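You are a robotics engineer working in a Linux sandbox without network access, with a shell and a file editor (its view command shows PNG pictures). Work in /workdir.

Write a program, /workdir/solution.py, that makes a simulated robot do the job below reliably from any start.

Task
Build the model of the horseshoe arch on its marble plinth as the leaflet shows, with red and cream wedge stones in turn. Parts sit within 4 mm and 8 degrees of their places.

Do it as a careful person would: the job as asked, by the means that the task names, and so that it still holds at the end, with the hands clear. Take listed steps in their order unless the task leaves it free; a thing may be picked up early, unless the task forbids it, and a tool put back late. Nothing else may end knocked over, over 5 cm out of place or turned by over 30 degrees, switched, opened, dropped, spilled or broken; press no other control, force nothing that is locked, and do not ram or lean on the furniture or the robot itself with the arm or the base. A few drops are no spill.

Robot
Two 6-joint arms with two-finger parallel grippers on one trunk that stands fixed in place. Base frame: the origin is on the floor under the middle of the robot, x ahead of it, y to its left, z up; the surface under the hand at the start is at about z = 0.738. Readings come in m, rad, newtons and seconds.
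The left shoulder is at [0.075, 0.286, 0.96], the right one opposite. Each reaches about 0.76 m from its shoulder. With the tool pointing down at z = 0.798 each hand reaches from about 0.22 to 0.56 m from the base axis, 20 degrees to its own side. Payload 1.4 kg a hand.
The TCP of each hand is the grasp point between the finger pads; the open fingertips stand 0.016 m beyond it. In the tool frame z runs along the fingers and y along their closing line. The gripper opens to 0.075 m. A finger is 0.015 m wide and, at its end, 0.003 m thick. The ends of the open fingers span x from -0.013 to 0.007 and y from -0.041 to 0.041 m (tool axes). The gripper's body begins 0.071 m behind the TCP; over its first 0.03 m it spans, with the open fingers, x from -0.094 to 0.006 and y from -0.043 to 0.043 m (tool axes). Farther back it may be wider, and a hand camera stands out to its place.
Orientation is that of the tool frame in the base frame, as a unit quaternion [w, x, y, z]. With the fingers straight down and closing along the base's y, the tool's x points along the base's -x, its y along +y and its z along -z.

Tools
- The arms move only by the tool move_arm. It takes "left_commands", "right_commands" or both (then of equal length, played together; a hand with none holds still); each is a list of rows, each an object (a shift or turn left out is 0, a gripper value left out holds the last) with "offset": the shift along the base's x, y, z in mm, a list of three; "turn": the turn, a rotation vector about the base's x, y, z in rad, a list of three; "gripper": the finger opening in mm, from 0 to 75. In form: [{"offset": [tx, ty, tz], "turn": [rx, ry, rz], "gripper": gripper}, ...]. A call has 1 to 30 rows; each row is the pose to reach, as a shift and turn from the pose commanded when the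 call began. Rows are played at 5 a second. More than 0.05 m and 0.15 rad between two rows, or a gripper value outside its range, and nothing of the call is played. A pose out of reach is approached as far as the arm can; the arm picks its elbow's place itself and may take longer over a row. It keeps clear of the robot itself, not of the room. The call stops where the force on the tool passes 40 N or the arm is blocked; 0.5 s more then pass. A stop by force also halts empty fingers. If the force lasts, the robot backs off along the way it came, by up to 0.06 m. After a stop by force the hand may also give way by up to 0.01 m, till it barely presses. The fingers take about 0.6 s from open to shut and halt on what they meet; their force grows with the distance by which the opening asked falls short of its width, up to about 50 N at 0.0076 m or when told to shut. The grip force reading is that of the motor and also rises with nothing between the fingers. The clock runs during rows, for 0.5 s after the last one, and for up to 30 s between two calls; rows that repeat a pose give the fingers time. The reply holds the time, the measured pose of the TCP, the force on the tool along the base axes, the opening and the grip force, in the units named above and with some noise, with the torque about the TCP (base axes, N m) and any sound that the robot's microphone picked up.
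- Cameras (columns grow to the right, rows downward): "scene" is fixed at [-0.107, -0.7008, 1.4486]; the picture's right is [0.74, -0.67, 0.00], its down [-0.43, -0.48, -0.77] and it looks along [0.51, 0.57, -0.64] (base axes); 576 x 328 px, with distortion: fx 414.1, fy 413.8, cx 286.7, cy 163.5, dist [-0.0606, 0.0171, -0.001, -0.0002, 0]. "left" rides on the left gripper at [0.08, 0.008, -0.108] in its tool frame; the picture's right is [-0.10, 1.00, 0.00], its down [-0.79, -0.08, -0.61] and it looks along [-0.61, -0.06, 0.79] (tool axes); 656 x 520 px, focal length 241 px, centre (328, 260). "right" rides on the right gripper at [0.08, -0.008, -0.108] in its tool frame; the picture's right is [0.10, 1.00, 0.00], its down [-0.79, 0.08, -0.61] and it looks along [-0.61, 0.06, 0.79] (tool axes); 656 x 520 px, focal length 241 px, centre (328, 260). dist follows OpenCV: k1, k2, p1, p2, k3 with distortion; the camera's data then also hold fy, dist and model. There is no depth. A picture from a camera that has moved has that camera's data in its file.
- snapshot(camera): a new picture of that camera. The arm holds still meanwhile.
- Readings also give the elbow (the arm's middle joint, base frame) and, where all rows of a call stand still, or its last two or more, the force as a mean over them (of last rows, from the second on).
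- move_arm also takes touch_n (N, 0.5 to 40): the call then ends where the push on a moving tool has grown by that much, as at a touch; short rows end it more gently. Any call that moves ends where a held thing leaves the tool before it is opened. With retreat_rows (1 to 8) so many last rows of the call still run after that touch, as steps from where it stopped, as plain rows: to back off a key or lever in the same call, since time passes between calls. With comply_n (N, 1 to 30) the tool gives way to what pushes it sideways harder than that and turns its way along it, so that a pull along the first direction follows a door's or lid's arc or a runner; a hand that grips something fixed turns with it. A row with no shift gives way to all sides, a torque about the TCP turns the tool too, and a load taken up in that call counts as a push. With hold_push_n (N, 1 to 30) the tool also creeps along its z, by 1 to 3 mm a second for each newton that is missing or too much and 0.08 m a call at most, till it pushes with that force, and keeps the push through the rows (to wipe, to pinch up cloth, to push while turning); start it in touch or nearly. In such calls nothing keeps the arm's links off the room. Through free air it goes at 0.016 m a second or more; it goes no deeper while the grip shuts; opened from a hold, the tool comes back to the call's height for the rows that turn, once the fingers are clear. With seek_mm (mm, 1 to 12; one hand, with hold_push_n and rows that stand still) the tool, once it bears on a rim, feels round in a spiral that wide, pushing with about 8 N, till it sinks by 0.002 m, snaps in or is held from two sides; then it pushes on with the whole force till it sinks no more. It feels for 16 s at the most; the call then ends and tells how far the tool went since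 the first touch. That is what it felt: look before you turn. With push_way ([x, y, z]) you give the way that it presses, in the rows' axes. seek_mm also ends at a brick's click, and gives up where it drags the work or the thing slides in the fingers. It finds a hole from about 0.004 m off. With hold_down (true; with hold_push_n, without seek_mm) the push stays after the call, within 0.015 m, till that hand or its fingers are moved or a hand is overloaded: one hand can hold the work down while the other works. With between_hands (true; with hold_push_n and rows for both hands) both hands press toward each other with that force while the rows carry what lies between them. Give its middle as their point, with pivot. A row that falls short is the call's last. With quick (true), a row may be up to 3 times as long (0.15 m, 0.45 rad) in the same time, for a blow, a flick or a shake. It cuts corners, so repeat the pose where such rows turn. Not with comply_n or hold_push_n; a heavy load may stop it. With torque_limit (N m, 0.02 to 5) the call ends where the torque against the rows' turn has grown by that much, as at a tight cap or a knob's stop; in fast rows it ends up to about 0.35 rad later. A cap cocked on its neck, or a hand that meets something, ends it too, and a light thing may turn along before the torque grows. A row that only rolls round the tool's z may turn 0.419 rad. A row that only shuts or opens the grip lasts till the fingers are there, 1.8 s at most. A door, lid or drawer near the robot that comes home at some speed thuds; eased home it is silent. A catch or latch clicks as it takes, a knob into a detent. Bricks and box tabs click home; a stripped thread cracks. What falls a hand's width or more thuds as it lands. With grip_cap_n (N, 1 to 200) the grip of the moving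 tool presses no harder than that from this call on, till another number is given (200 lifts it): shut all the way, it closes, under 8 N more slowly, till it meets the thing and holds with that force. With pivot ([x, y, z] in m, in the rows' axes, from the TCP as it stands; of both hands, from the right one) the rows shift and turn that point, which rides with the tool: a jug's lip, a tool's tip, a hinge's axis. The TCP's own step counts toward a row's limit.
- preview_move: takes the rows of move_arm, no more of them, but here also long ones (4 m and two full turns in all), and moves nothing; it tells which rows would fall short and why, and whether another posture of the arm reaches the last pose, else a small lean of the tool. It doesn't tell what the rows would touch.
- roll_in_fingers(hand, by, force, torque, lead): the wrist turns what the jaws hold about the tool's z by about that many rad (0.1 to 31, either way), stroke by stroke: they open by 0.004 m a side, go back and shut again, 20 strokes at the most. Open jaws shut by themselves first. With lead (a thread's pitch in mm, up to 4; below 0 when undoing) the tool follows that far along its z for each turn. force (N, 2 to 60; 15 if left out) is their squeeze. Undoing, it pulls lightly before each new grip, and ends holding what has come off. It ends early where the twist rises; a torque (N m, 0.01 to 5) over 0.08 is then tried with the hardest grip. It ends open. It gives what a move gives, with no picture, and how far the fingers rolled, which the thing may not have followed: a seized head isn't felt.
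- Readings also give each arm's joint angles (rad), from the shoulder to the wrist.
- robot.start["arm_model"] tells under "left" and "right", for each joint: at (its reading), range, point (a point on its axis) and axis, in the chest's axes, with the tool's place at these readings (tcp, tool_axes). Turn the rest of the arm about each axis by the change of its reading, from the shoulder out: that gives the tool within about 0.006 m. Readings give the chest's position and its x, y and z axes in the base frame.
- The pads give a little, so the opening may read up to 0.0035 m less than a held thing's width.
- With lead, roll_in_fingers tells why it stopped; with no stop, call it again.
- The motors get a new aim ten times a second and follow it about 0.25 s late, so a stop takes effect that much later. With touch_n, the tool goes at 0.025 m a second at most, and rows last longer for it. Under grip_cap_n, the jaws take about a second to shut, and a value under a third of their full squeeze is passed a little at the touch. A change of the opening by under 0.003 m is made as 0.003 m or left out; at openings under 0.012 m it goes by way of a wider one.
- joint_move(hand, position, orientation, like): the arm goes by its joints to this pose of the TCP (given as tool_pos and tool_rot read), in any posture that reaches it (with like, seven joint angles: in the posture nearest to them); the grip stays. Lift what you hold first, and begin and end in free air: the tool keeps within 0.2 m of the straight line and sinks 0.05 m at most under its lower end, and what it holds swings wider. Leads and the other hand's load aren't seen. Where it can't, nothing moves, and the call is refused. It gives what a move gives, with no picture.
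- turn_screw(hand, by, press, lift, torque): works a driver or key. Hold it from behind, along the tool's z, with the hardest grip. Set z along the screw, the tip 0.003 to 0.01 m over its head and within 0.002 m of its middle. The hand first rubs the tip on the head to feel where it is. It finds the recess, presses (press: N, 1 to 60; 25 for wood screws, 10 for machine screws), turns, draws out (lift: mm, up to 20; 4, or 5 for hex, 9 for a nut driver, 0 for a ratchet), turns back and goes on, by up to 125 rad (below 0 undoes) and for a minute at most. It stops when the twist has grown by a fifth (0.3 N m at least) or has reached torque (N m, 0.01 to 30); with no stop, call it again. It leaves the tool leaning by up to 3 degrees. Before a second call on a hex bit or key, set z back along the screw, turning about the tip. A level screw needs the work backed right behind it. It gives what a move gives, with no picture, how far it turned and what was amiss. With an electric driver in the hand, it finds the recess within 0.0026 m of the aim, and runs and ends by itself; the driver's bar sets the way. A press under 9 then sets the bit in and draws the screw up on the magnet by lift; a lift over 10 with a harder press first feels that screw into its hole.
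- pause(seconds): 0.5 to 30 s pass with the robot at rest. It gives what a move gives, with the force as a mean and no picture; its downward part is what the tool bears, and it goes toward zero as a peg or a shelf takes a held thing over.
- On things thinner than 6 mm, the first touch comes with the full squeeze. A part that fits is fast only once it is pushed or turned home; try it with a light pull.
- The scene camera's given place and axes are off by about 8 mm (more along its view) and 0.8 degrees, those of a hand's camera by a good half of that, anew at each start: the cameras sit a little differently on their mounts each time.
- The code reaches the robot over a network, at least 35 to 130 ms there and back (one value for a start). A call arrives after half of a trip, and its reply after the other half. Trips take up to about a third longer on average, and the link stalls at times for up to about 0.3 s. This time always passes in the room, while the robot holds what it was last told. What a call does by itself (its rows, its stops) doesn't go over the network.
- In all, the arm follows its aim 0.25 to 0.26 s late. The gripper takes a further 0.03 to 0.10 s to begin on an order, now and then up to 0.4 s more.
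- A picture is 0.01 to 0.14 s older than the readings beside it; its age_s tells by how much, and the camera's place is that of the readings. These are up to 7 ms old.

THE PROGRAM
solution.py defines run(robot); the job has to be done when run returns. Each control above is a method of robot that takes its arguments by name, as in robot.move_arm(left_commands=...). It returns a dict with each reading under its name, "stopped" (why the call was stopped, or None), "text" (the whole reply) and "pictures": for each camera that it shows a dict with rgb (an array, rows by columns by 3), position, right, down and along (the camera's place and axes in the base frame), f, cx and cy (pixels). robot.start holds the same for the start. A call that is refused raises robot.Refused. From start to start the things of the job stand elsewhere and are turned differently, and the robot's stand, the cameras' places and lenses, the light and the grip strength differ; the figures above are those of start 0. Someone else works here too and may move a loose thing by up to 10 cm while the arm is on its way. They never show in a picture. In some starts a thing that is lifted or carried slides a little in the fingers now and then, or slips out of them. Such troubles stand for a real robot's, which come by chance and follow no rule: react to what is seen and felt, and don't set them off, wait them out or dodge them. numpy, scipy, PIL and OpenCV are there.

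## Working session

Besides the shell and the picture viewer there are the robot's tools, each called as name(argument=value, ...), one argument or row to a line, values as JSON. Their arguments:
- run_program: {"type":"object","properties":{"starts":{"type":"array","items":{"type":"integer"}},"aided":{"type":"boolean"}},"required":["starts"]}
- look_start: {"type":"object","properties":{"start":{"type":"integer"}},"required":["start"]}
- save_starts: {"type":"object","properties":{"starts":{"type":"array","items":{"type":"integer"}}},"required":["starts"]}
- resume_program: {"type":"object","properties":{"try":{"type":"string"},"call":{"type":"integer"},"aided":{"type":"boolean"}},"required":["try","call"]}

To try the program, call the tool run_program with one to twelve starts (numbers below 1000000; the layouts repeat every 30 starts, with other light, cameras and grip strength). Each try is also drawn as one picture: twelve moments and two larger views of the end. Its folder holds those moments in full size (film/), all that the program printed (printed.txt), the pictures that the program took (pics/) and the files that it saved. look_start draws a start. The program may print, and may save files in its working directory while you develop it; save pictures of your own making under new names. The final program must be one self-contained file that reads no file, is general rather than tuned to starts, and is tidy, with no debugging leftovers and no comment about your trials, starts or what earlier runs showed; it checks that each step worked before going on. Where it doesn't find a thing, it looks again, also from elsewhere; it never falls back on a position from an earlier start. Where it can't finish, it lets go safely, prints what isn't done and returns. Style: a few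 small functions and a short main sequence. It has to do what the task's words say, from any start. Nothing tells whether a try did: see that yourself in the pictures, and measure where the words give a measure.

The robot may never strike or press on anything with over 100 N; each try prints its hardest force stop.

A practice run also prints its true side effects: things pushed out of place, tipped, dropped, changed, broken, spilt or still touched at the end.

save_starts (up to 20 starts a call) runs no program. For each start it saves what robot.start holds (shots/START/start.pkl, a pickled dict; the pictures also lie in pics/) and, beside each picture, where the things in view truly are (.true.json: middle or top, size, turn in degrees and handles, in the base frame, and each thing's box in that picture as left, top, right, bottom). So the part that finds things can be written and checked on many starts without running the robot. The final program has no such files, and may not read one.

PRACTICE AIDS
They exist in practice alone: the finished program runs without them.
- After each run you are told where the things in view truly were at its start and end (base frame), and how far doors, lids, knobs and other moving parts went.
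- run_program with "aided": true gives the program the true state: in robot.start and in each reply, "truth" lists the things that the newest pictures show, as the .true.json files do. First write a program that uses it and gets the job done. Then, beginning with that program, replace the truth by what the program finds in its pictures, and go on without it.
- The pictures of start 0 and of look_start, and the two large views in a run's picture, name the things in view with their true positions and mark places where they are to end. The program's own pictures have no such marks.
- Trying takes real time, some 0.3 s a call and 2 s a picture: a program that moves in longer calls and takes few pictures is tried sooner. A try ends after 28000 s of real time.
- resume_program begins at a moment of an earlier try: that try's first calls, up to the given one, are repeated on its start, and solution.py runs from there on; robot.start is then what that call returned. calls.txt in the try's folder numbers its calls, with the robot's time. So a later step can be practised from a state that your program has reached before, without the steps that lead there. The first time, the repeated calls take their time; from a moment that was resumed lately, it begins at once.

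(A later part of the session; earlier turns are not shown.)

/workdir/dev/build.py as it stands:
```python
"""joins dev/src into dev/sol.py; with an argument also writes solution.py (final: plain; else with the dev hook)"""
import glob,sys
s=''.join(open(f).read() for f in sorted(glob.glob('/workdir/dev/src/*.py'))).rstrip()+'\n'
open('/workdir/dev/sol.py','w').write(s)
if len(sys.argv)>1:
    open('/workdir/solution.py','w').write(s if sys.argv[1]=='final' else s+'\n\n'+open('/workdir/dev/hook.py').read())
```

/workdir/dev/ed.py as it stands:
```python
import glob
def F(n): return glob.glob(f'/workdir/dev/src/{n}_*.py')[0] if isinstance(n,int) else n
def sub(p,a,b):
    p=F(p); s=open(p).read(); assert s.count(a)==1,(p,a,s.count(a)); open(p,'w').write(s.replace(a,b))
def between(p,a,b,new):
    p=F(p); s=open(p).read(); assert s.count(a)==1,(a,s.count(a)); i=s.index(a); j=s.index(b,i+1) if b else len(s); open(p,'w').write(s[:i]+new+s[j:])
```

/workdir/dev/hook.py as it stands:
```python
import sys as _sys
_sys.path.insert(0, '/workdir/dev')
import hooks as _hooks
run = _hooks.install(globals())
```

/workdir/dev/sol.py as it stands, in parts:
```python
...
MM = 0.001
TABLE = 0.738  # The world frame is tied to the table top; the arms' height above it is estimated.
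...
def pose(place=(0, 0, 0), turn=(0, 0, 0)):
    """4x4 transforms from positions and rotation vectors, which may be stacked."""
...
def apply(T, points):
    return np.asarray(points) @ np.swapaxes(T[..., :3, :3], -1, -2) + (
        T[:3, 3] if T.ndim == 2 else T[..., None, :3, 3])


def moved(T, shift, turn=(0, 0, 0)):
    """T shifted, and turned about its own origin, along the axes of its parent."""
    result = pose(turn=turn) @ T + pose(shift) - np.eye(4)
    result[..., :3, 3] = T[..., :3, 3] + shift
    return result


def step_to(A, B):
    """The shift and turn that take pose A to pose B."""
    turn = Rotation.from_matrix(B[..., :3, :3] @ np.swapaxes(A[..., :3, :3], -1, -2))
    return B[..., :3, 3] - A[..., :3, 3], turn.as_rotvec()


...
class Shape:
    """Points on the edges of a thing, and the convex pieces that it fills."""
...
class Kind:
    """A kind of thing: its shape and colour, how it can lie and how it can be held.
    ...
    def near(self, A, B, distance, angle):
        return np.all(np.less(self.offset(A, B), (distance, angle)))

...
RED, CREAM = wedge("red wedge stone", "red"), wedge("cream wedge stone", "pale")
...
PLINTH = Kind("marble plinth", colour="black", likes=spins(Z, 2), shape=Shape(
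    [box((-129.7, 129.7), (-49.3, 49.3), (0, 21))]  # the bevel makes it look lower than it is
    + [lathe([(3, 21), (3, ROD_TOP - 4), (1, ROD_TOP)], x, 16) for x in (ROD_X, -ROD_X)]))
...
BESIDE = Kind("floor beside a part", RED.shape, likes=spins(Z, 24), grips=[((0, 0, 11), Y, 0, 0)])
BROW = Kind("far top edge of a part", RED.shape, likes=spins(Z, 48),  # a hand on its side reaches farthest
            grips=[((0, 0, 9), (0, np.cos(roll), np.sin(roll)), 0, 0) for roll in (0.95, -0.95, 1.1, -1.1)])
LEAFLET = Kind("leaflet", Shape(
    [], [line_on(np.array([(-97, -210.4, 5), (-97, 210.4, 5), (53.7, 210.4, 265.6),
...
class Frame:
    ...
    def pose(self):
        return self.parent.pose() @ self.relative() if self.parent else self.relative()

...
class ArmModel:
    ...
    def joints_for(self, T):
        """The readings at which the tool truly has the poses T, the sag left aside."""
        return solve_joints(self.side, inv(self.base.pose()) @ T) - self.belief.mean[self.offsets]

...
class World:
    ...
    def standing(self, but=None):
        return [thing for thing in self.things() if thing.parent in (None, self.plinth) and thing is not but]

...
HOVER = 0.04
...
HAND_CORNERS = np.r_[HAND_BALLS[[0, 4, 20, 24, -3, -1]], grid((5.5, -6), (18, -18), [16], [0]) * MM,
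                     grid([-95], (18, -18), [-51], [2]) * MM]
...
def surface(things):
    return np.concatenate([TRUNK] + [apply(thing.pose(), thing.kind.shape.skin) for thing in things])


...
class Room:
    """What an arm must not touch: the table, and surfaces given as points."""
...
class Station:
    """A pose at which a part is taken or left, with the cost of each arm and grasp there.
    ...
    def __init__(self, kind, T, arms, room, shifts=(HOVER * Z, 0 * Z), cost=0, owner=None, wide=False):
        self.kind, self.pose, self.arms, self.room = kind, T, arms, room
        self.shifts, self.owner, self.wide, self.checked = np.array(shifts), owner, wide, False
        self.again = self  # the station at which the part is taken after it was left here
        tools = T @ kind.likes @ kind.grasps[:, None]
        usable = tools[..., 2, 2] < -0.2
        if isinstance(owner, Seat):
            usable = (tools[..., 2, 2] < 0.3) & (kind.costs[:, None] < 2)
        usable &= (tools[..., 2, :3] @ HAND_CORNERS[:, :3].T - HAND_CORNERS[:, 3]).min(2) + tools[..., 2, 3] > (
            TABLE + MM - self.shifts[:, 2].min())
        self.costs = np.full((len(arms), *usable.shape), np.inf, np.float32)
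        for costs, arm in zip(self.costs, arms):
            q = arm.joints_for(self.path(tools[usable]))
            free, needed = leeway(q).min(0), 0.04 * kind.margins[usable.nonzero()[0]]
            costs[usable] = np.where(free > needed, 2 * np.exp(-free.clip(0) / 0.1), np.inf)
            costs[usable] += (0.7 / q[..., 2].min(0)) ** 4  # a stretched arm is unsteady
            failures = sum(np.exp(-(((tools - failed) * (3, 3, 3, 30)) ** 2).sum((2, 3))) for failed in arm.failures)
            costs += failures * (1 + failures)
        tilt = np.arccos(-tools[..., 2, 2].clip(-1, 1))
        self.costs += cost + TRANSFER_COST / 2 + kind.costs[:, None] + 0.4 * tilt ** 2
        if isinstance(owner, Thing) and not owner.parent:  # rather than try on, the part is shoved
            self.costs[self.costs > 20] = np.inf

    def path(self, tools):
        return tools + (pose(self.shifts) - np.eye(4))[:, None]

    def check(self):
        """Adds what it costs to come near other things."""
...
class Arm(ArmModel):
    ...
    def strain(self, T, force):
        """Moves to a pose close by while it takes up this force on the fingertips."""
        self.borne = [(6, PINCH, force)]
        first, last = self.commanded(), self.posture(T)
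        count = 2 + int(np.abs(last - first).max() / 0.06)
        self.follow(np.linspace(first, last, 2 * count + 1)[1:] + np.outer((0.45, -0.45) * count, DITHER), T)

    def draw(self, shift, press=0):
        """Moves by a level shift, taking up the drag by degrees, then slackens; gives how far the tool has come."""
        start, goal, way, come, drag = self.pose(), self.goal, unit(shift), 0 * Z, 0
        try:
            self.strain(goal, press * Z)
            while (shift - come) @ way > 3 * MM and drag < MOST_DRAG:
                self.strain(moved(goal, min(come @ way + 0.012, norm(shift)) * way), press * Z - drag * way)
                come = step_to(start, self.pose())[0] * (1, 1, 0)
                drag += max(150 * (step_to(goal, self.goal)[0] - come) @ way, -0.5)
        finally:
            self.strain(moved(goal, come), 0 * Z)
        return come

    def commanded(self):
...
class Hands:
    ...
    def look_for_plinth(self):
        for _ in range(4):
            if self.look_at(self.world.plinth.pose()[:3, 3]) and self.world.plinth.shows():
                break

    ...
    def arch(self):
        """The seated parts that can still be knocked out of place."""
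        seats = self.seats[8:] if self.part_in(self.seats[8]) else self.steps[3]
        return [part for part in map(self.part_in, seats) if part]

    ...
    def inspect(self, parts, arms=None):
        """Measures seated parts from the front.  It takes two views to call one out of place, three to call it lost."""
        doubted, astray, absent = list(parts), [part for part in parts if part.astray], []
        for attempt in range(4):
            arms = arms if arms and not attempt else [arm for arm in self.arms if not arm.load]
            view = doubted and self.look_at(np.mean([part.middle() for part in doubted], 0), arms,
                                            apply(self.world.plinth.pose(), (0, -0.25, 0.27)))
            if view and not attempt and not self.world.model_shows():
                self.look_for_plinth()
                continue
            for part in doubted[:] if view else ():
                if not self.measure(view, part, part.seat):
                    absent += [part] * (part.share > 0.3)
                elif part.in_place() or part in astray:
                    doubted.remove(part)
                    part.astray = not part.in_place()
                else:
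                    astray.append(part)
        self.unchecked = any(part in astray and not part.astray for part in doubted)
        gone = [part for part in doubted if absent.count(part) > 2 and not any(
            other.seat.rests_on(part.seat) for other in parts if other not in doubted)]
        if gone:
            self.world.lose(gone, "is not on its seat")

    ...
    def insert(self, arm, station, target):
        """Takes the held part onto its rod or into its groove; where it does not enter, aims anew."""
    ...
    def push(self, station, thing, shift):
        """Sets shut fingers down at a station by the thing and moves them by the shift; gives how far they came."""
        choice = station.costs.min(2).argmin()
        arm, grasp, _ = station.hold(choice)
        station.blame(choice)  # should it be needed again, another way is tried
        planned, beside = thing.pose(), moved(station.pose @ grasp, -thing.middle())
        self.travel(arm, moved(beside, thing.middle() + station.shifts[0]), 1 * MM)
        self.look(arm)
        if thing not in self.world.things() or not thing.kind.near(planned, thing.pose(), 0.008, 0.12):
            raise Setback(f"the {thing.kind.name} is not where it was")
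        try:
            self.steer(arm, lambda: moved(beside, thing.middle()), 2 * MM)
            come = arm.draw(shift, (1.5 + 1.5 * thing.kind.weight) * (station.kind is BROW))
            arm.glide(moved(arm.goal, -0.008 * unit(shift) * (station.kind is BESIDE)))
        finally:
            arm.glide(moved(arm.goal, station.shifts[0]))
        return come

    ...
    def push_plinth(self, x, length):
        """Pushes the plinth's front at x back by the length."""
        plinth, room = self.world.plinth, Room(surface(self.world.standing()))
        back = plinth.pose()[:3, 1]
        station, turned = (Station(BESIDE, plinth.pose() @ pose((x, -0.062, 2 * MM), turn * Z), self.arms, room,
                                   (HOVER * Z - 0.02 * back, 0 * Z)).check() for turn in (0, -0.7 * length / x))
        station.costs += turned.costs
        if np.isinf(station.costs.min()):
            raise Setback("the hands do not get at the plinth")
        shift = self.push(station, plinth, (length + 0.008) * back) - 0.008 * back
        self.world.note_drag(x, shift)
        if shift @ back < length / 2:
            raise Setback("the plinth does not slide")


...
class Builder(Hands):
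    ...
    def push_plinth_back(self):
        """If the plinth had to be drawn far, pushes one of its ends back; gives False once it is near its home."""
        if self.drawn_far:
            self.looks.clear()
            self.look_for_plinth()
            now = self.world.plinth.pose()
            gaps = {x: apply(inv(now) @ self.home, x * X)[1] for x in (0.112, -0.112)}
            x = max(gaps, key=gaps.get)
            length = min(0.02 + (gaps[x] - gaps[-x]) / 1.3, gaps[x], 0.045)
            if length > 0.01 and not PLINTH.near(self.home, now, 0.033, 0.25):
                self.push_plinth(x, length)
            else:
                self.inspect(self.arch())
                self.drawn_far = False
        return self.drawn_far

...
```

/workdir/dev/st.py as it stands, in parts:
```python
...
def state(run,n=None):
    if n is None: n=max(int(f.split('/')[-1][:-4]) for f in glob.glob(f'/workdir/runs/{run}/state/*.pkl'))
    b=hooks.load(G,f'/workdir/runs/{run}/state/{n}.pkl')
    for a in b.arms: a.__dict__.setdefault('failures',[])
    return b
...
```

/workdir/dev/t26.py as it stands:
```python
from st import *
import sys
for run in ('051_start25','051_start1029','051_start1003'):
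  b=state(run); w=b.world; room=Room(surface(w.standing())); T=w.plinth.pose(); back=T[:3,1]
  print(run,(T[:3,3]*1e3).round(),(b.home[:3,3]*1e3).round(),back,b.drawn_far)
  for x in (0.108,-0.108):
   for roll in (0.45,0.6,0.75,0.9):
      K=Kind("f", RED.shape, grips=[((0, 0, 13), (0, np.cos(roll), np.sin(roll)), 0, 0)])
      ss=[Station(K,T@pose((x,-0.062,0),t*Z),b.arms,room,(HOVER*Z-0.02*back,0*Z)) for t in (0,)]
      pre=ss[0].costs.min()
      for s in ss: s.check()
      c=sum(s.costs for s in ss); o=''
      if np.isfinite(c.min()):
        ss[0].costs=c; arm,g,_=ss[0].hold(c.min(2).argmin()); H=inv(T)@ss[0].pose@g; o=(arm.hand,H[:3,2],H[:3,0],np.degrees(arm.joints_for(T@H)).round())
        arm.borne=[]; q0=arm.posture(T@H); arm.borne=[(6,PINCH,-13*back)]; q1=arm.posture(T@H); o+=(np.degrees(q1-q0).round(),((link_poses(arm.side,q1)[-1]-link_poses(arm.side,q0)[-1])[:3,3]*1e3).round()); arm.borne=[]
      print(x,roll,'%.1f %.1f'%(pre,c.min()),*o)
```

```bash
cd /workdir/dev; export OMP_NUM_THREADS=1; cat > t27.py <<'E'
from st import *
b=state('051_start25'); w=b.world; room=Room(surface(w.standing())); T=w.plinth.pose(); back=T[:3,1]
for roll in (0.45,0.75,0.95):
  K=Kind("f", RED.shape, grips=[((0, 0, 13), (0, np.cos(roll), np.sin(roll)), 0, 0)])
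  tools=T@pose((0.108,-0.062,0))@K.grasps
  for i in (0,1):
    t=tools[i]; print(roll,t[:3,2],t[:3,0],((apply(t,HAND_CORNERS[:,:3])[:,2]-HAND_CORNERS[:,3]-TABLE)*1e3).round(),[np.degrees(a.joints_for(t)).round() for a in b.arms])
E
python t27.py
```

```text
0.45 [ 0.4 -0.  -0.9] [ 0.  1. -0.] [ 68. 103.  68. 103. 101. 118.  16.   1.  16.   1.  75.  59.] [array([ 54.,  51.,  85.,  30., 108., -41.]), array([ 42.,  33., 120.,   9., 109., 130.])]
0.45 [ 0.4 -0.  -0.9] [-0. -1.  0.] [103.  68. 103.  68. 118. 101.   1.  16.   1.  16.  59.  75.] [array([ 46.,  40., 108.,  16., 106., 131.]), array([ 51.,  43., 100.,  21., 112., -42.])]
0.75 [ 0.7 -0.  -0.7] [ 0.  1. -0.] [ 43.  97.  43.  97.  74. 101.  22.  -3.  22.  -3.  69.  44.] [array([ 58.,  49.,  99.,   7., 123., -42.]), array([ 48.,  34., 132., -16., 123., 130.])]
0.75 [ 0.7 -0.  -0.7] [-0. -1.  0.] [ 97.  43.  97.  43. 101.  74.  -3.  22.  -3.  22.  44.  69.] [array([ 50.,  39., 121.,  -9., 119., 130.]), array([ 56.,  43., 112.,   0., 127., -42.])]
0.95 [ 0.8 -0.  -0.6] [ 0.  1. -0.] [23. 88. 23. 88. 52. 85. 25. -5. 25. -5. 62. 32.] [array([ 61.,  51., 106., -10., 132., -46.]), array([ 51.,  39., 138., -36., 132., 127.])]
0.95 [ 0.8 -0.  -0.6] [-0. -1.  0.] [88. 23. 88. 23. 85. 52. -5. 25. -5. 25. 32. 62.] [array([ 53.,  43., 127., -29., 128., 126.]), array([ 59.,  46., 117., -16., 137., -44.])]
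```

```bash
cd /workdir/dev; export OMP_NUM_THREADS=1; cat > /tmp/e.py <<'E'
import sys; sys.path.insert(0,'/workdir/dev')
from ed import *
sub(50,"""        usable &= (tools[..., 2, :3] @ HAND_CORNERS[:, :3].T - HAND_CORNERS[:, 3]).min(2) + tools[..., 2, 3] > (""",
"""        corners = HAND_CORNERS if kind.widths.any() else HAND_CORNERS[:6]  # shut fingers are slim
        usable &= (tools[..., 2, :3] @ corners[:, :3].T - corners[:, 3]).min(2) + tools[..., 2, 3] > (""")
E
python /tmp/e.py; python build.py; python t26.py
```

```text
051_start25 [476.  77. 738.] [594.  68. 738.] [ 1. -0.  0.] True
0.108 0.45 1.6 1.8 right [ 0.   0.4 -0.9] [1. 0. 0.] [ 51.  43. 100.  21. 112. -42.] [ -3.  -1.  -2. -10.   8.  -3.] [60.  6. 41.]
0.108 0.6 1.7 1.9 right [ 0.   0.6 -0.8] [1. 0. 0.] [ 54.  42. 106.  11. 119. -41.] [-3. -1. -2. -9.  7. -3.] [50.  4. 40.]
0.108 0.75 1.7 2.0 right [ 0.   0.7 -0.7] [1. 0. 0.] [ 56.  43. 112.   0. 127. -42.] [-3. -1. -2. -7.  6. -2.] [40.  2. 36.]
0.108 0.9 1.8 2.1 right [ 0.   0.8 -0.6] [ 1. -0.  0.] [ 58.  45. 116. -11. 135. -44.] [-3. -1. -2. -6.  4. -2.] [32. -0. 30.]
-0.108 0.45 1.6 1.7 left [ 0.   0.4 -0.9] [-1.  0. -0.] [ 29.  28. 130.   1. 100. -66.] [ -1.  -2.  -4. -16.   4.  -3.] [ 82. -24.  62.]
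-0.108 0.6 1.7 1.8 left [ 0.   0.6 -0.8] [-1.  0. -0.] [ 31.  28. 138. -14. 104. -66.] [ -1.  -2.  -4. -14.   3.  -3.] [ 71. -24.  63.]
-0.108 0.75 1.7 2.0 left [ 0.   0.7 -0.7] [-1.  0. -0.] [ 33.  31. 145. -31. 109. -66.] [ -1.  -2.  -4. -13.   2.  -2.] [ 59. -23.  60.]
-0.108 0.9 1.9 2.1 left [ 0.   0.8 -0.6] [-1.  0. -0.] [ 35.  37. 149. -50. 113. -68.] [ -1.  -2.  -3. -11.   1.  -2.] [ 47. -21.  54.]
051_start1029 [486.  42. 738.] [606.  44. 738.] [1. 0. 0.] True
0.108 0.45 1.6 1.7 right [ 0.   0.4 -0.9] [1. 0. 0.] [ 43.  38. 110.  12. 107. -45.] [ -2.  -1.  -3. -13.   7.  -3.] [68. 15. 51.]
0.108 0.6 1.7 1.8 right [ 0.   0.6 -0.8] [1. 0. 0.] [ 46.  37. 117.   0. 114. -45.] [ -2.  -1.  -3. -11.   6.  -3.] [57. 14. 49.]
0.108 0.75 1.7 2.0 right [ 0.   0.7 -0.7] [1. 0. 0.] [ 48.  38. 123. -13. 121. -46.] [ -2.  -1.  -3. -10.   4.  -2.] [46. 12. 45.]
0.108 0.9 1.8 2.1 right [ 0.   0.8 -0.6] [ 1. -0.  0.] [ 50.  41. 128. -27. 127. -48.] [-2. -1. -2. -8.  3. -2.] [37. 10. 39.]
-0.108 0.45 1.6 1.7 left [ 0.   0.4 -0.9] [-1.  0. -0.] [ 35.  33. 121.   4. 103. -56.] [ -2.  -2.  -3. -14.   5.  -3.] [ 73. -17.  58.]
-0.108 0.6 1.7 1.8 left [ 0.   0.6 -0.8] [-1.  0. -0.] [ 37.  32. 129. -10. 108. -56.] [ -2.  -1.  -3. -13.   5.  -3.] [ 62. -16.  58.]
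-0.108 0.75 1.7 2.0 left [ 0.   0.7 -0.7] [-1.  0. -0.] [ 40.  34. 135. -26. 114. -57.] [ -2.  -1.  -3. -11.   3.  -2.] [ 51. -15.  54.]
-0.108 0.9 1.8 2.1 left [ 0.   0.8 -0.6] [-1.  0. -0.] [ 42.  38. 140. -43. 119. -59.] [-2. -1. -3. -9.  2. -2.] [ 40. -13.  47.]
051_start1003 [507. -27. 738.] [616. -11. 738.] [1.  0.1 0. ] True
0.108 0.45 1.6 1.7 right [ 0.   0.4 -0.9] [1. 0. 0.] [ 32.  33. 119.   3. 102. -64.] [ -1.  -2.  -4. -15.   3.  -3.] [73. 27. 66.]
0.108 0.6 1.7 1.8 right [ 0.   0.6 -0.8] [1. 0. 0.] [ 34.  32. 127. -12. 107. -64.] [ -1.  -2.  -3. -14.   2.  -3.] [62. 25. 66.]
0.108 0.75 1.7 2.0 right [ 0.   0.7 -0.7] [ 1. -0.  0.] [ 36.  34. 134. -28. 111. -65.] [ -1.  -2.  -3. -12.   1.  -2.] [52. 24. 62.]
0.108 0.9 1.8 2.1 right [ 0.   0.8 -0.6] [ 1. -0.  0.] [ 38.  38. 140. -46. 115. -67.] [ -1.  -2.  -3. -10.  -0.  -2.] [41. 22. 55.]
-0.108 0.45 1.6 1.8 left [ 0.   0.4 -0.9] [-1.  0. -0.] [ 44.  41. 104.  17. 108. -39.] [ -3.  -1.  -2. -11.   8.  -3.] [64. -1. 44.]
-0.108 0.6 1.7 1.9 left [ 0.   0.6 -0.8] [-1.  0. -0.] [ 47.  40. 110.   6. 115. -39.] [-3. -1. -2. -9.  7. -3.] [54.  1. 43.]
-0.108 0.75 1.7 2.0 left [ 0.   0.7 -0.7] [-1.  0. -0.] [ 49.  41. 116.  -6. 123. -40.] [-3. -1. -2. -8.  6. -2.] [43.  2. 39.]
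-0.108 0.9 1.8 2.1 left [ 0.   0.8 -0.6] [-1.  0. -0.] [ 52.  43. 120. -18. 130. -42.] [-3. -1. -2. -7.  5. -2.] [34.  3. 34.]
```

```bash
cd /workdir/dev; export OMP_NUM_THREADS=1; grep -n "^class\|^def\|    def " src/40_finding.py; sed -n '/^class Thing/,$p' src/40_finding.py
```

```text
8:def rim(kind, T, gap):
18:def has_colour(view, redness, kind, T):
26:def without_spots(values):
32:class Finder:
35:    def __init__(self, view, known):
45:    def cover(self, shape, T):
55:    def redness_at(self, points):
58:    def refine(self, kind, T, sigma, stages):
74:    def large_thing(self, kind, poses, shifts, sigma):
87:    def blobs(self, cells):
101:    def slide(self, kind, T, edges):
113:    def looks_like(self, kind, T):
123:    def fits(self, kind, rest, place):
136:    def part(self, place, lyings, may_lean):
153:class World:
156:    def __init__(self):
164:    def things(self):
167:    def standing(self, but=None):
170:    def loose(self, kind=None):
173:    def missing(self):
177:    def inside(self, points):
182:    def model_shows(self):
187:    def forget(self, part):
193:    def lose(self, parts, why):
200:    def note_drag(self, x, shift):
206:    def hidden(self, point, eye):
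212:    def outlines(self, view, things, root):
228:    def align(self, view, things):
259:    def realign(self, view, thing, *doubts):
273:    def find_plinth(self, view):
296:    def find_leaflet(self, view):
307:    def find_parts(self, view, doubted):
320:    def find_strays(self, view):
330:    def find_in_groove(self, view, seat):
341:    def identify(self, finder, place, lyings):
351:    def enter(self, kind, T, score):
367:    def observe(self, arm, picture):
```

```bash
cd /workdir/dev; cat src/40_finding.py
```

```text
# ---------------------------------------------------------------- finding things

GOOD_MATCH, FAIR_MATCH = 0.57, 0.42
FACES = {PLINTH: (PLINTH_TOP * MM * Z / 2, 0 * Y), LEAFLET: ((-0.0217, 0, 0.1353), -np.pi / 3 * Y)}
ON_TABLE, LEANING = np.array([(1, 1, 0, 0, 0, 20), (1, 1, 0.7, 20, 20, 20)])  # doubts, in mm and mrad


def rim(kind, T, gap):
    """Points just inside and just outside the large face of the plinth or the leaflet."""
    plane = pose(*FACES[kind])
    a = np.arange(28) * 2 * np.pi / 28
    square = np.c_[np.cos(a), np.sin(a), 0 * a]
    square /= np.abs(square).max(1, keepdims=True)
    half = np.abs(apply(inv(plane), kind.shape.points)).max(0)
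    return [apply(T @ plane, square * (half + step)) for step in (-gap, gap)]


def has_colour(view, redness, kind, T):
    """Whether a part's colour fits a map of redness, in which covered pixels are NaN."""
    inside = apply(T, 0.6 * kind.shape.skin[::4] + 0.4 * kind.shape.middle)
    redness = sample(redness, view.project(inside[None]), outside=np.nan)
    agrees = redness > 0.46 if kind.colour == "red" else redness < 0.38
    return agrees.sum() > 0.4 * np.isfinite(redness).sum()


def without_spots(values):
    """A map of the table's colour, from one that also shows parts and gaps."""
    disc = cv2.getStructuringElement(cv2.MORPH_ELLIPSE, (19, 19))
    return cv2.morphologyEx(cv2.morphologyEx(np.nan_to_num(values), cv2.MORPH_CLOSE, disc), cv2.MORPH_OPEN, disc)


class Finder:
    """Looks in one picture for things that stand on the table and are not known yet."""

    def __init__(self, view, known):
        self.view, self.blinds, self.redness = view, [], view.redness.copy()
        sizes = np.array([norm(view.slopes[0] * c + view.slopes[1] * s, axis=2)
                          for c, s in np.float32(spins(Z, 8, np.pi)[:, :2, 0])])
        sizes = (sizes - np.roll(sizes, 4, 0)).clip(min=0) ** 2
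        self.edges = np.array([[cv2.dilate(size / (size + 25), np.ones((width, width))) for size in sizes]
                               for width in (3, 7)])  # for small and for large outlines
        for shape, T in view.arm.blinds() + [(thing.kind.shape, thing.pose()) for thing in known]:
            self.cover(shape, T)

    def cover(self, shape, T):
        """Takes what a known shape hides out of the search."""
        self.blinds.append((shape, inv(T)))
        covered = np.zeros(self.redness.shape, np.uint8)
        for piece in shape.pieces:
            corners = np.int32(self.view.project(apply(T, piece)).clip(-9999, 9999))
            cv2.fillConvexPoly(covered, cv2.convexHull(corners), 1)
        covered = cv2.dilate(covered, np.ones((5, 5))) > 0
        self.redness[covered], self.edges[..., covered] = np.nan, 0.3

    def redness_at(self, points):
        return sample(self.redness, self.view.project(points), outside=np.nan)

    def refine(self, kind, T, sigma, stages):
        """Fits a pose to the edges; gives the match, the pose and the share that is in sight."""
        middle = apply(T, kind.shape.middle)
        blinds = [(shape, back) for shape, back in self.blinds if shape.hides(
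            apply(back, self.view.eye), apply(back, middle[None]), kind.shape.radius)[0]]
        twists = np.eye(6)
        twists[:3, 3:] = np.cross(middle, np.eye(3)).T
        for reaches in stages:
            pixels, normals, flow, share = self.view.outline(kind.shape, T, blinds, 140)
            if len(pixels) < 20:
                return 0, T, 0
            z, _, support = self.view.fit(pixels, normals, flow @ twists * sigma * 1e-3, 0.3, np.zeros(6), reaches)
            shift, turn = (z * sigma * 1e-3).reshape(2, 3)
            T = pose(middle + shift, turn) @ pose(-middle) @ T
        return match(normals, support) / kind.clearness, T, share

    def large_thing(self, kind, poses, shifts, sigma):
        """The best fit of the plinth or the leaflet among the shifted poses, or None."""
        guesses = []
        for T in poses:
            inner, outer = (self.redness_at(p + shifts[:, None]) for p in rim(kind, T, 16 * MM))
            contrast = np.tanh((outer - inner).clip(min=0) / 0.2) * np.clip((0.45 - inner) / 0.15, 0, 1)
            scores = np.nan_to_num(contrast, nan=0.3).mean(1)
            guesses += [(scores[i], moved(T, shifts[i])) for i in np.argsort(-scores)[:2]]
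        guesses.sort(key=lambda guess: -guess[0])
        fits = [self.refine(kind, T, sigma, [(8, 6, 4), (4, 3, 2), (2, 1, 1)]) for _, T in guesses[:10]]
        fits = [fit for fit in fits if fit[0] > GOOD_MATCH and fit[2] > (0.6 if kind is PLINTH else 0.4)]
        return max(fits, key=lambda fit: fit[0])[1] if fits else None

    def blobs(self, cells):
        """Colours and places of the spots that differ from the table; cells is a 2-D grid."""
        redness = np.where(self.view.within_range(cells), self.redness_at(cells), np.float32("nan"))
        warmth = np.where(np.isnan(redness), redness, sample(self.view.warmth, self.view.project(cells)))
        table = without_spots(redness)
        spots = {"teal": redness < -0.17,
                 "pale": (redness < table - 0.07) & (redness < 0.36) & (table > 0.15),
                 "red": ((redness > table + 0.06) | (warmth > without_spots(warmth) + 0.15)) & (redness > 0.48)}
        for colour, spot in spots.items():
            depth = cv2.GaussianBlur(cv2.distanceTransform(np.uint8(spot), cv2.DIST_L2, 5), (0, 0), 1)
            peaks = (depth > 1.2) & (depth == cv2.dilate(depth, np.ones((7, 7))))
            for i in np.argsort(-depth[peaks])[:20]:
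                yield colour, cells[peaks][i]

    def slide(self, kind, T, edges):
        """Slides a pose over the table to where most edges agree with it."""
        pixels, normals, flow, _ = self.view.outline(kind.shape, T, [], 60)
        if len(pixels) < 20:
            return 0, T
        reach = max(0.03, kind.shape.radius * 0.9)
        shifts = grid(span(reach, reach / 10), span(reach, reach / 10), [0])
        u, v = np.rint(pixels[..., None] + flow[..., :3] @ shifts.T).astype(int).transpose(1, 0, 2)
        way = np.rint(np.arctan2(normals[:, 1], normals[:, 0]) * 8 / np.pi).astype(int)[:, None] % 8
        scores = edges.take(np.ravel_multi_index((way, v, u), edges.shape, "clip")).mean(0)
        return scores.max(), moved(T, shifts[scores.argmax()])

    def looks_like(self, kind, T):
        """Whether the colour fits, and whether a cream stone's top is bright and has no bore."""
        if kind is CREAM and kind.lies_flat(T):
            height = T[2, 3] - apply(T, kind.shape.corners)[:, 2].min()
            top = grid(span(7 * MM, MM), span(7 * MM, MM), [height]) + T[:3, 3]
            light = sample(self.view.light, self.view.project(top[None]))
            if light.min() < 0.6 * max(np.median(light), 1):
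                return False
        return has_colour(self.view, self.redness, kind, T)

    def fits(self, kind, rest, place):
        """Fits of a part that lies in this way near the place, as (match, kind, pose, share in sight)."""
        ray = place - self.view.eye
        middle = place + ray * (apply(rest, kind.shape.middle)[2] - place[2]) / ray[2]
        large = int(kind.shape.radius * self.view.f / norm(ray) > 30)
        headings = spins(Z, 1 if kind.round and abs(rest[2, 2]) > 0.9 else 24)
        guesses = [self.slide(kind, T, self.edges[large]) for T in pose(middle * (1, 1, 0)) @ headings @ rest]
        for score, T in sorted(guesses, key=lambda guess: -guess[0])[:8]:
            if score > 0.36:
                score, T, share = self.refine(kind, T, 8 * ON_TABLE, [(8, 6, 4)] * large + [(3, 2, 2), (1.5, 1, 1)])
                if self.looks_like(kind, T):
                    yield score * share ** 0.3 * (1 if rest is kind.rests[0] else 0.92), kind, T, share

    def part(self, place, lyings, may_lean):
        """The best fit of the kinds in their resting poses; a fair fit gives the place for a second round."""
        fits = [(0, None, None, 0)]
        for _ in range(2):
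            fits += [fit for kind, rest in lyings for fit in self.fits(kind, rest, place)]
            fits.sort(key=lambda fit: -fit[0])
            score, kind, T, _ = fits[0]
            if score < FAIR_MATCH:
                break
            place = apply(T, kind.shape.middle)
        for _, kind, T, _ in fits[:16] if may_lean and score < 0.75 else ():
            if kind:
                score, T, share = self.refine(kind, T, 8 * LEANING, [(3, 2, 2), (2, 1.5), (1.5, 1, 1)])
                fits += [(0.82 * score * share ** 0.3, kind, T, share)] * bool(self.looks_like(kind, T))
        return max(fits, key=lambda fit: fit[0])


class World:
    """The things on the table, kept up to date by every picture."""

    def __init__(self):
        self.belief = Belief()
        self.plinth = self.leaflet = self.cells = None
        self.parts, self.expected = [], dict(STOCK)
        self.ground, self.reserved = [], []  # where the table is known to be, and is to be kept free
        self.lost_at = []
        self.upset = False  # whether parts may lie otherwise than they were laid out

    def things(self):
        return [thing for thing in (self.plinth, self.leaflet) if thing] + self.parts

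    def standing(self, but=None):
        return [thing for thing in self.things() if thing.parent in (None, self.plinth) and thing is not but]

    def loose(self, kind=None):
        return [part for part in self.parts if not part.parent and kind in (None, part.kind)]

    def missing(self):
        return [kind for kind, count in self.expected.items()
                if sum(part.kind is kind and part.confirmed() for part in self.parts) < count]

    def inside(self, points):
        """How far the points lie within the piece of table over which the things were laid out."""
        sides = ConvexHull(self.ground).equations
        return -(points[:, :2] @ sides[:, :2].T + sides[:, 2]).max(1)

    def model_shows(self):
        """Whether the last picture, on the whole, bore out the plinth and what is built on it."""
        return sum(thing.share * (thing.match - FAIR_MATCH) for thing in self.things()
                   if self.plinth in (thing, thing.parent) and thing.match is not None) >= 0

    def forget(self, part):
        if part.confirmed():
            self.lost_at.append(np.r_[part.middle()[:2], TABLE + 0.025])
        self.parts.remove(part)
        self.belief.release(part.slot)

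    def lose(self, parts, why):
        for part in parts:
            if part in self.parts:
                self.forget(part)
        self.upset = True
        raise Setback(f"the {parts[0].kind.name} {why}")

    def note_drag(self, x, shift):
        """Notes that the plinth was moved by the shift at the point x of its long axis."""
        point, pivot = apply(self.plinth.pose(), np.outer((x, x - np.sign(x) * np.hypot(x, 0.13)), X))
        axis = unit(point + shift - pivot) * np.sign(x)
        self.plinth.attach(None, pose(point + shift - x * axis, np.arctan2(axis[1], axis[0]) * Z), 4 * ON_TABLE)

    def hidden(self, point, eye):
        before = point + 0.025 * unit(eye - point)
        return any(thing.kind.shape.hides(apply(back, eye), apply(back, [before]), 0)[0]
                   for thing in self.standing() if norm(thing.middle() - point) > 0.07
                   for back in [inv(thing.pose())])

    def outlines(self, view, things, root):
        """For each thing in sight: pixels, normals, flow for the whitened errors, and weights."""
        view.refresh()
        shapes = [(thing, thing.kind.shape, inv(thing.pose())) for thing in self.things()]
        hand = [(shape, inv(T)) for shape, T in view.arm.blinds()]
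        camera, outlines = view.arm.camera.motion(), {}
        for thing in things:
            blinds = hand + [(shape, back) for other, shape, back in shapes if other is not thing]
            large = thing.kind.shape.radius > 0.06
            pixels, normals, flow, thing.share = view.outline(
                thing.kind.shape, thing.pose(), [] if thing.kind is OPEN_HAND else blinds, 220 if large else 90)
            if len(pixels) >= 15:
                weights = np.full(len(pixels), 0.08 if thing.kind is LEAFLET else 0.25)
                outlines[thing] = pixels, normals, flow @ ((thing.motion() - camera) @ root), weights
        return outlines

    def align(self, view, things):
        """Fits the things to the picture together, and learns from those that match."""
        before, root = self.belief.mean.copy(), self.belief.root()
        z = information = None
        for thing in things:
            thing.match = None
        for reaches in ((3, 2, 1.5, 1), (1, 1)):
            outlines = self.outlines(view, things, root)
            if outlines and z is None:
                z = view.search(*map(np.concatenate, zip(*outlines.values())))
                self.belief.mean = before + root @ z
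                outlines = self.outlines(view, things, root) if z.any() else outlines
            if not outlines:
                self.belief.mean = before
                return view.refresh()
            pixels, normals, flow, weights = map(np.concatenate, zip(*outlines.values()))
            z, information, support = view.fit(pixels - flow @ z, normals, flow, weights, z, reaches)
            self.belief.mean = before + root @ z
            for thing, (_, normals, _, _) in outlines.items():
                thing.match = match(normals, support[:len(normals)]) / thing.kind.clearness
                support = support[len(normals):]
            things = [thing for thing in outlines if thing.match > FAIR_MATCH]
            if view.arm.rough() and np.average([thing.match for thing in outlines],
                                               weights=[len(o[0]) for o in outlines.values()]) < 0.52:
                things = []
        self.belief.cov = root @ np.linalg.solve(information, root.T)
        view.refresh()
        for thing in things:
            if thing.match > GOOD_MATCH and thing.share > 0.5:
                thing.seen_from.append(view.eye)

    def realign(self, view, thing, *doubts):
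        """Fits a thing where it is believed to be or, if enough of it shows to fit clearly better, with a doubt."""
        before, fits = (self.belief.mean, self.belief.cov), []
        shares = (0.5 if thing.parent is view.arm else 0.25, 0.45, 1)
        for doubt, handicap, share in zip((0, *doubts), (0, 0.15, 0.25), shares):
            self.belief.mean, self.belief.cov = (array.copy() for array in before)
            self.belief.loosen(thing.slot, doubt)
            self.align(view, [thing])
            fits.append((max(thing.match or 0, FAIR_MATCH) - handicap, thing.match, self.belief.mean, self.belief.cov))
            if fits[-1][0] > 0.8 or thing.share < share:
                break
        _, thing.match, self.belief.mean, self.belief.cov = max(fits, key=lambda fit: fit[0])
        view.refresh()

    def find_plinth(self, view):
        """Finds the plinth at first, or again after it was moved; its x points to the robot's right."""
        centre, reach = (self.plinth.middle(), (0.13, 0.13)) if self.plinth else ((0.52, 0), (0.22, 0.62))
        poses = pose((*centre[:2], TABLE), -np.pi * Z) @ spins(Z, 30, np.pi)
        shifts = grid(span(reach[0], 0.012), span(reach[1], 0.012), [0])
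        rough = view.arm.rough()
        sigma = 20 * ON_TABLE + rough * np.array([0, 0, 15, 50, 50, 0])
        others = [thing for thing in self.things() if self.plinth not in (thing, thing.parent)]
        T = Finder(view, [] if rough else others).large_thing(PLINTH, poses, shifts, sigma)
        if T is None or self.plinth and rough:
            return
        if self.plinth and T[:3, 0] @ self.plinth.pose()[:3, 0] < 0:
            T = T @ PLINTH.likes[1]
        ray = T[:3, 3] - view.eye
        level = pose(view.eye + ray * (TABLE - view.eye[2]) / ray[2], np.arctan2(T[1, 0], T[0, 0]) * Z)
        if self.plinth:
            self.plinth.attach(None, level, 3 * ON_TABLE)
        else:
            self.plinth = Thing(self.belief, PLINTH, level, (40, 40, 0, 0, 0, 100))
            ahead, across = span(0.4, 0.004), span(0.76, 0.004)
            self.cells = level[:3, 3] + grid(ahead, across, [0.014]).reshape(len(ahead), -1, 3)
        self.align(view, [self.plinth])

    def find_leaflet(self, view):
        poses = pose(self.plinth.pose()[:3, 3] + 0.27 * X, np.outer(span(0.42, 0.06), Z))
        shifts = grid(span(0.16, 0.012), span(0.36, 0.012), [0])
        T = Finder(view, self.things()).large_thing(
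            LEAFLET, poses, shifts, np.array([20, 20, 1, 4, 4, 100]))
        if T is not None:
            level = pose((*T[:2, 3], TABLE), np.arctan2(T[1, 0], T[0, 0]) * Z)
            self.leaflet = self.leaflet or Thing(self.belief, LEAFLET, level, 0)
            self.leaflet.attach(None, level, (5, 5, 0.5, 2, 2, 20))
            self.align(view, [self.leaflet])

    def find_parts(self, view, doubted):
        """Tells anew what the doubted parts are, and adds the parts that were not known."""
        finder = Finder(view, [thing for thing in self.things() if thing not in doubted])
        blobs = list(finder.blobs(self.cells))
        for part in doubted:
            if all(norm((place - part.middle())[:2]) > part.kind.shape.radius for _, place in blobs) \
                    or not part.confirmed():
                if part.match < FAIR_MATCH:
                    self.forget(part)
        for colour, place in blobs:
            self.identify(finder, place, [(kind, rest) for kind in STOCK if kind.colour == colour
                                          for rest in (kind.rests if self.upset else kind.rests[:1])])

    def find_strays(self, view):
        """Looks for lost parts where the table is not their background: on the plinth and at the leaflet's foot."""
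        finder = Finder(view, self.parts)
        for thing, x, y, floor in ((self.plinth, span(0.1, 0.05), (-0.022, 0.022), PLINTH_TOP * MM),
                                   (self.leaflet, [-0.115], span(0.2, 0.05), 0)):
            places = apply(thing.pose(), grid(x, y, [floor + 0.014]))
            for place in places[view.within_range(places, 0.8)]:
                self.identify(finder, place, [(kind, moved(rest, floor * Z))
                                              for kind in self.missing() for rest in kind.rests])

    def find_in_groove(self, view, seat):
        """Looks for a lost stone that has tumbled into the panel's groove at its seat."""
        finder, home = Finder(view, self.parts), self.plinth.pose() @ seat.local
        fits = [finder.refine(seat.kind, home @ pose((x, 0, z), turn * Y), 4 * LEANING, [(4, 3, 2), (2, 1, 1)])
                for x, z, turn in grid(span(7 * MM, 7 * MM), span(7 * MM, 7 * MM), np.arange(0.4, 6, 0.3))]
        score, T, share = max(fits, key=lambda fit: fit[0])
        if score > 0.65 and share > 0.5 and finder.looks_like(seat.kind, T):
            ray = T[:3, 3] - view.eye
            T = moved(T, ray * ((home - T)[:3, 3] @ home[:3, 1]) / (ray @ home[:3, 1]))
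            self.align(view, [self.enter(seat.kind, T, score)])

    def identify(self, finder, place, lyings):
        """Adds the part that lies at the place in one of these ways, if there is one."""
        if np.isfinite(finder.redness_at(place[None, None])) and len(self.belief.free) > 1:
            score, kind, T, share = finder.part(place, lyings, self.upset)
            if score > GOOD_MATCH and share > 0.7:
                part = self.enter(kind, T, score)
                part.judged_from = norm(place - finder.view.eye)
                self.align(finder.view, [part])
                finder.cover(part.kind.shape, part.pose())

    def enter(self, kind, T, score):
        """Notes a part that was found, unless what was thought to be there fits as well."""
        there = [old for old in self.loose() if norm((old.middle() - apply(T, kind.shape.middle))[:2]) < 0.022]
        for old in there:
            if (old.match or 0) > score - 0.03:
                return old
            if old.kind is kind and kind.lies_flat(T) and kind.lies_flat(old.pose()) and kind.near(old.pose(), T, 1, 0.15):
                old.attach(None, moved(old.pose(), (T - old.pose())[:3, 3]), 3 * ON_TABLE)
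                return old
        part = Thing(self.belief, kind, T, 6 * (ON_TABLE if kind.lies_flat(T) else LEANING))
        for old in there:
            part.seen_from += old.seen_from
            self.forget(old)
        self.parts.append(part)
        return part

    def observe(self, arm, picture):
        """Brings everything that stands on the table up to date with a new picture."""
        arm.note_picture(picture)
        view = View(picture, arm)
        if arm.width > OPEN - 0.5 * MM and len(arm.outline.seen_from) < 6:
            self.align(view, [arm.outline])
        for thing in self.standing():
            self.belief.loosen(thing.slot, 0.06 * thing.seat.doubts[0] if thing.seat else (0.05, 0.05, 0, 0, 0, 0.4))
        self.align(view, self.standing())
        near = self.plinth and view.within_range(self.plinth.pose()[:3, 3]) and not stretch(arm.q)
        if near and self.plinth.amiss() and not arm.rough():
            self.realign(view, self.plinth, 5 * ON_TABLE)
        if not self.plinth or near and self.plinth.share > 0.25 and (self.plinth.match or 0) < 0.5:
            self.find_plinth(view)
        if not self.plinth or arm.rough():
            return view
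        if not self.leaflet or self.leaflet.amiss():
            self.find_leaflet(view)
        doubted = [part for part in self.loose()
                   if part.match is not None and part.share > 0.8 and view.within_range(part.middle(), 0.85)
                   and (part.match < FAIR_MATCH or norm(part.middle() - view.eye) < 0.65 * part.judged_from)]
        if self.upset and self.leaflet and self.missing():
            self.find_strays(view)
            doubted = [part for part in doubted if part in self.parts]
        if doubted or self.missing():
            self.find_parts(view, doubted)
        return view
```

```bash
cd /workdir/dev; export OMP_NUM_THREADS=1; cat > /tmp/e.py <<'E'
import sys; sys.path.insert(0,'/workdir/dev')
from ed import *
sub(20,'''LEAFLET = Kind("leaflet", Shape(''','''FRONT = Kind("front of the plinth", RED.shape,  # fingers that slant toward it do not ride over its edge
             grips=[((0, -62, 13), (0, np.cos(0.75), np.sin(0.75)), 0, 0)])
LEAFLET = Kind("leaflet", Shape(''')
sub(60,"""        station, turned = (Station(BESIDE, plinth.pose() @ pose((x, -0.062, 2 * MM), turn * Z), self.arms, room,
                                   (HOVER * Z - 0.02 * back, 0 * Z)).check() for turn in (0, -0.7 * length / x))
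        station.costs += turned.costs
""","""        station = Station(FRONT, plinth.pose() @ pose(x * X), self.arms, room, (HOVER * Z - 0.02 * back, 0 * Z)).check()
""")
sub(60,"(length + 0.008) * back) - 0.008 * back","(length + 0.01) * back) - 0.01 * back")
sub(60,"(station.kind is BESIDE)))","(station.kind is not BROW)))")
sub(60,"for x in (0.112, -0.112)}","for x in (0.108, -0.108)}")
sub(60,"""                come = step_to(start, self.pose())[0] * (1, 1, 0)
""","""                come = step_to(start, self.pose())[0]
""")
sub(60,"""            self.strain(moved(goal, come), 0 * Z)
        return come
""","""            self.strain(moved(goal, come), 0 * Z)
        return come * (1, 1, 0)
""")
sub(60,"""            self.look_for_plinth()
            now = self.world.plinth.pose()""","""            self.inspect(self.arch())
            now = self.world.plinth.pose()""")
sub(60,"""            if length > 0.01 and not PLINTH.near(self.home, now, 0.033, 0.25):
                self.push_plinth(x, length)
            else:
                self.inspect(self.arch())
                self.drawn_far = False
""","""            self.drawn_far = length > 0.01 and not PLINTH.near(self.home, now, 0.033, 0.25)
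            if self.drawn_far:
                self.push_plinth(x, length)
""")
E
python /tmp/e.py; python build.py x
```

```text
(no output)
```

resume_program(
  try="051_start25",
  call=770,
  aided=true,
)

```text
start 25: the program ran to its end; ended at 1768 s after 112 calls; force stops 0; side effects: none; picture: runs/053_start25/film.png
truly, at the start (base frame, m): marble plinth middle [0.588, 0.063, 0.829], turned -92.0 degrees; column foot middle [0.644, 0.558, 0.757], turned 123.0 degrees; column shaft middle [0.503, 0.184, 0.784], turned 7.0 degrees; column capital middle [0.468, 0.248, 0.761], turned -1.0 degrees; springer block middle [0.69, 0.222, 0.767], turned -152.0 degrees; column foot middle [0.649, -0.333, 0.757], turned 179.0 degrees; column shaft middle [0.448, -0.262, 0.784], turned -156.0 degrees; column capital middle [0.557, -0.203, 0.761], turned 86.0 degrees; springer block middle [0.684, -0.067, 0.767], turned -167.0 degrees; tympanum panel middle [0.635, 0.409, 0.793], turned 159.0 degrees; red wedge stone middle [0.536, 0.329, 0.762], turned -90.0 degrees; cream wedge stone middle [0.577, -0.123, 0.762], turned -69.0 degrees; red wedge stone middle [0.7, 0.295, 0.762], turned -85.0 degrees; cream wedge stone middle [0.489, -0.099, 0.762], turned -70.0 degrees; red wedge stone middle [0.493, 0.036, 0.762], turned -82.0 degrees; cream wedge stone middle [0.559, 0.235, 0.762], turned -103.0 degrees
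truly, at the end (base frame, m): marble plinth middle [0.569, 0.067, 0.829], turned -86.0 degrees; column foot middle [0.563, 0.139, 0.779], turned 82.0 degrees; column shaft middle [0.563, 0.139, 0.822], turned 9.0 degrees; column capital middle [0.563, 0.139, 0.869], turned 3.0 degrees; springer block middle [0.563, 0.135, 0.899], turned 94.0 degrees; column foot middle [0.573, -0.005, 0.779], turned -143.0 degrees; column shaft middle [0.573, -0.005, 0.822], turned -108.0 degrees; column capital middle [0.573, -0.004, 0.869], turned 118.0 degrees; springer block middle [0.573, -0.001, 0.899], turned -86.0 degrees; tympanum panel middle [0.568, 0.066, 0.933], turned 95.0 degrees; red wedge stone middle [0.561, 0.141, 0.93], turned -84.0 degrees; cream wedge stone middle [0.57, 0.04, 0.985], turned 94.0 degrees; red wedge stone middle [0.572, 0.018, 0.972], turned 94.0 degrees; cream wedge stone middle [0.566, 0.093, 0.985], turned 96.0 degrees; red wedge stone middle [0.564, 0.115, 0.972], turned 96.0 degrees; cream wedge stone middle [0.573, 0.0, 0.953], turned 94.0 degrees
0 setbacks; calls 882 pics 21 cpu 14 MB 160 real 403; Not in place: red wedge stone
```

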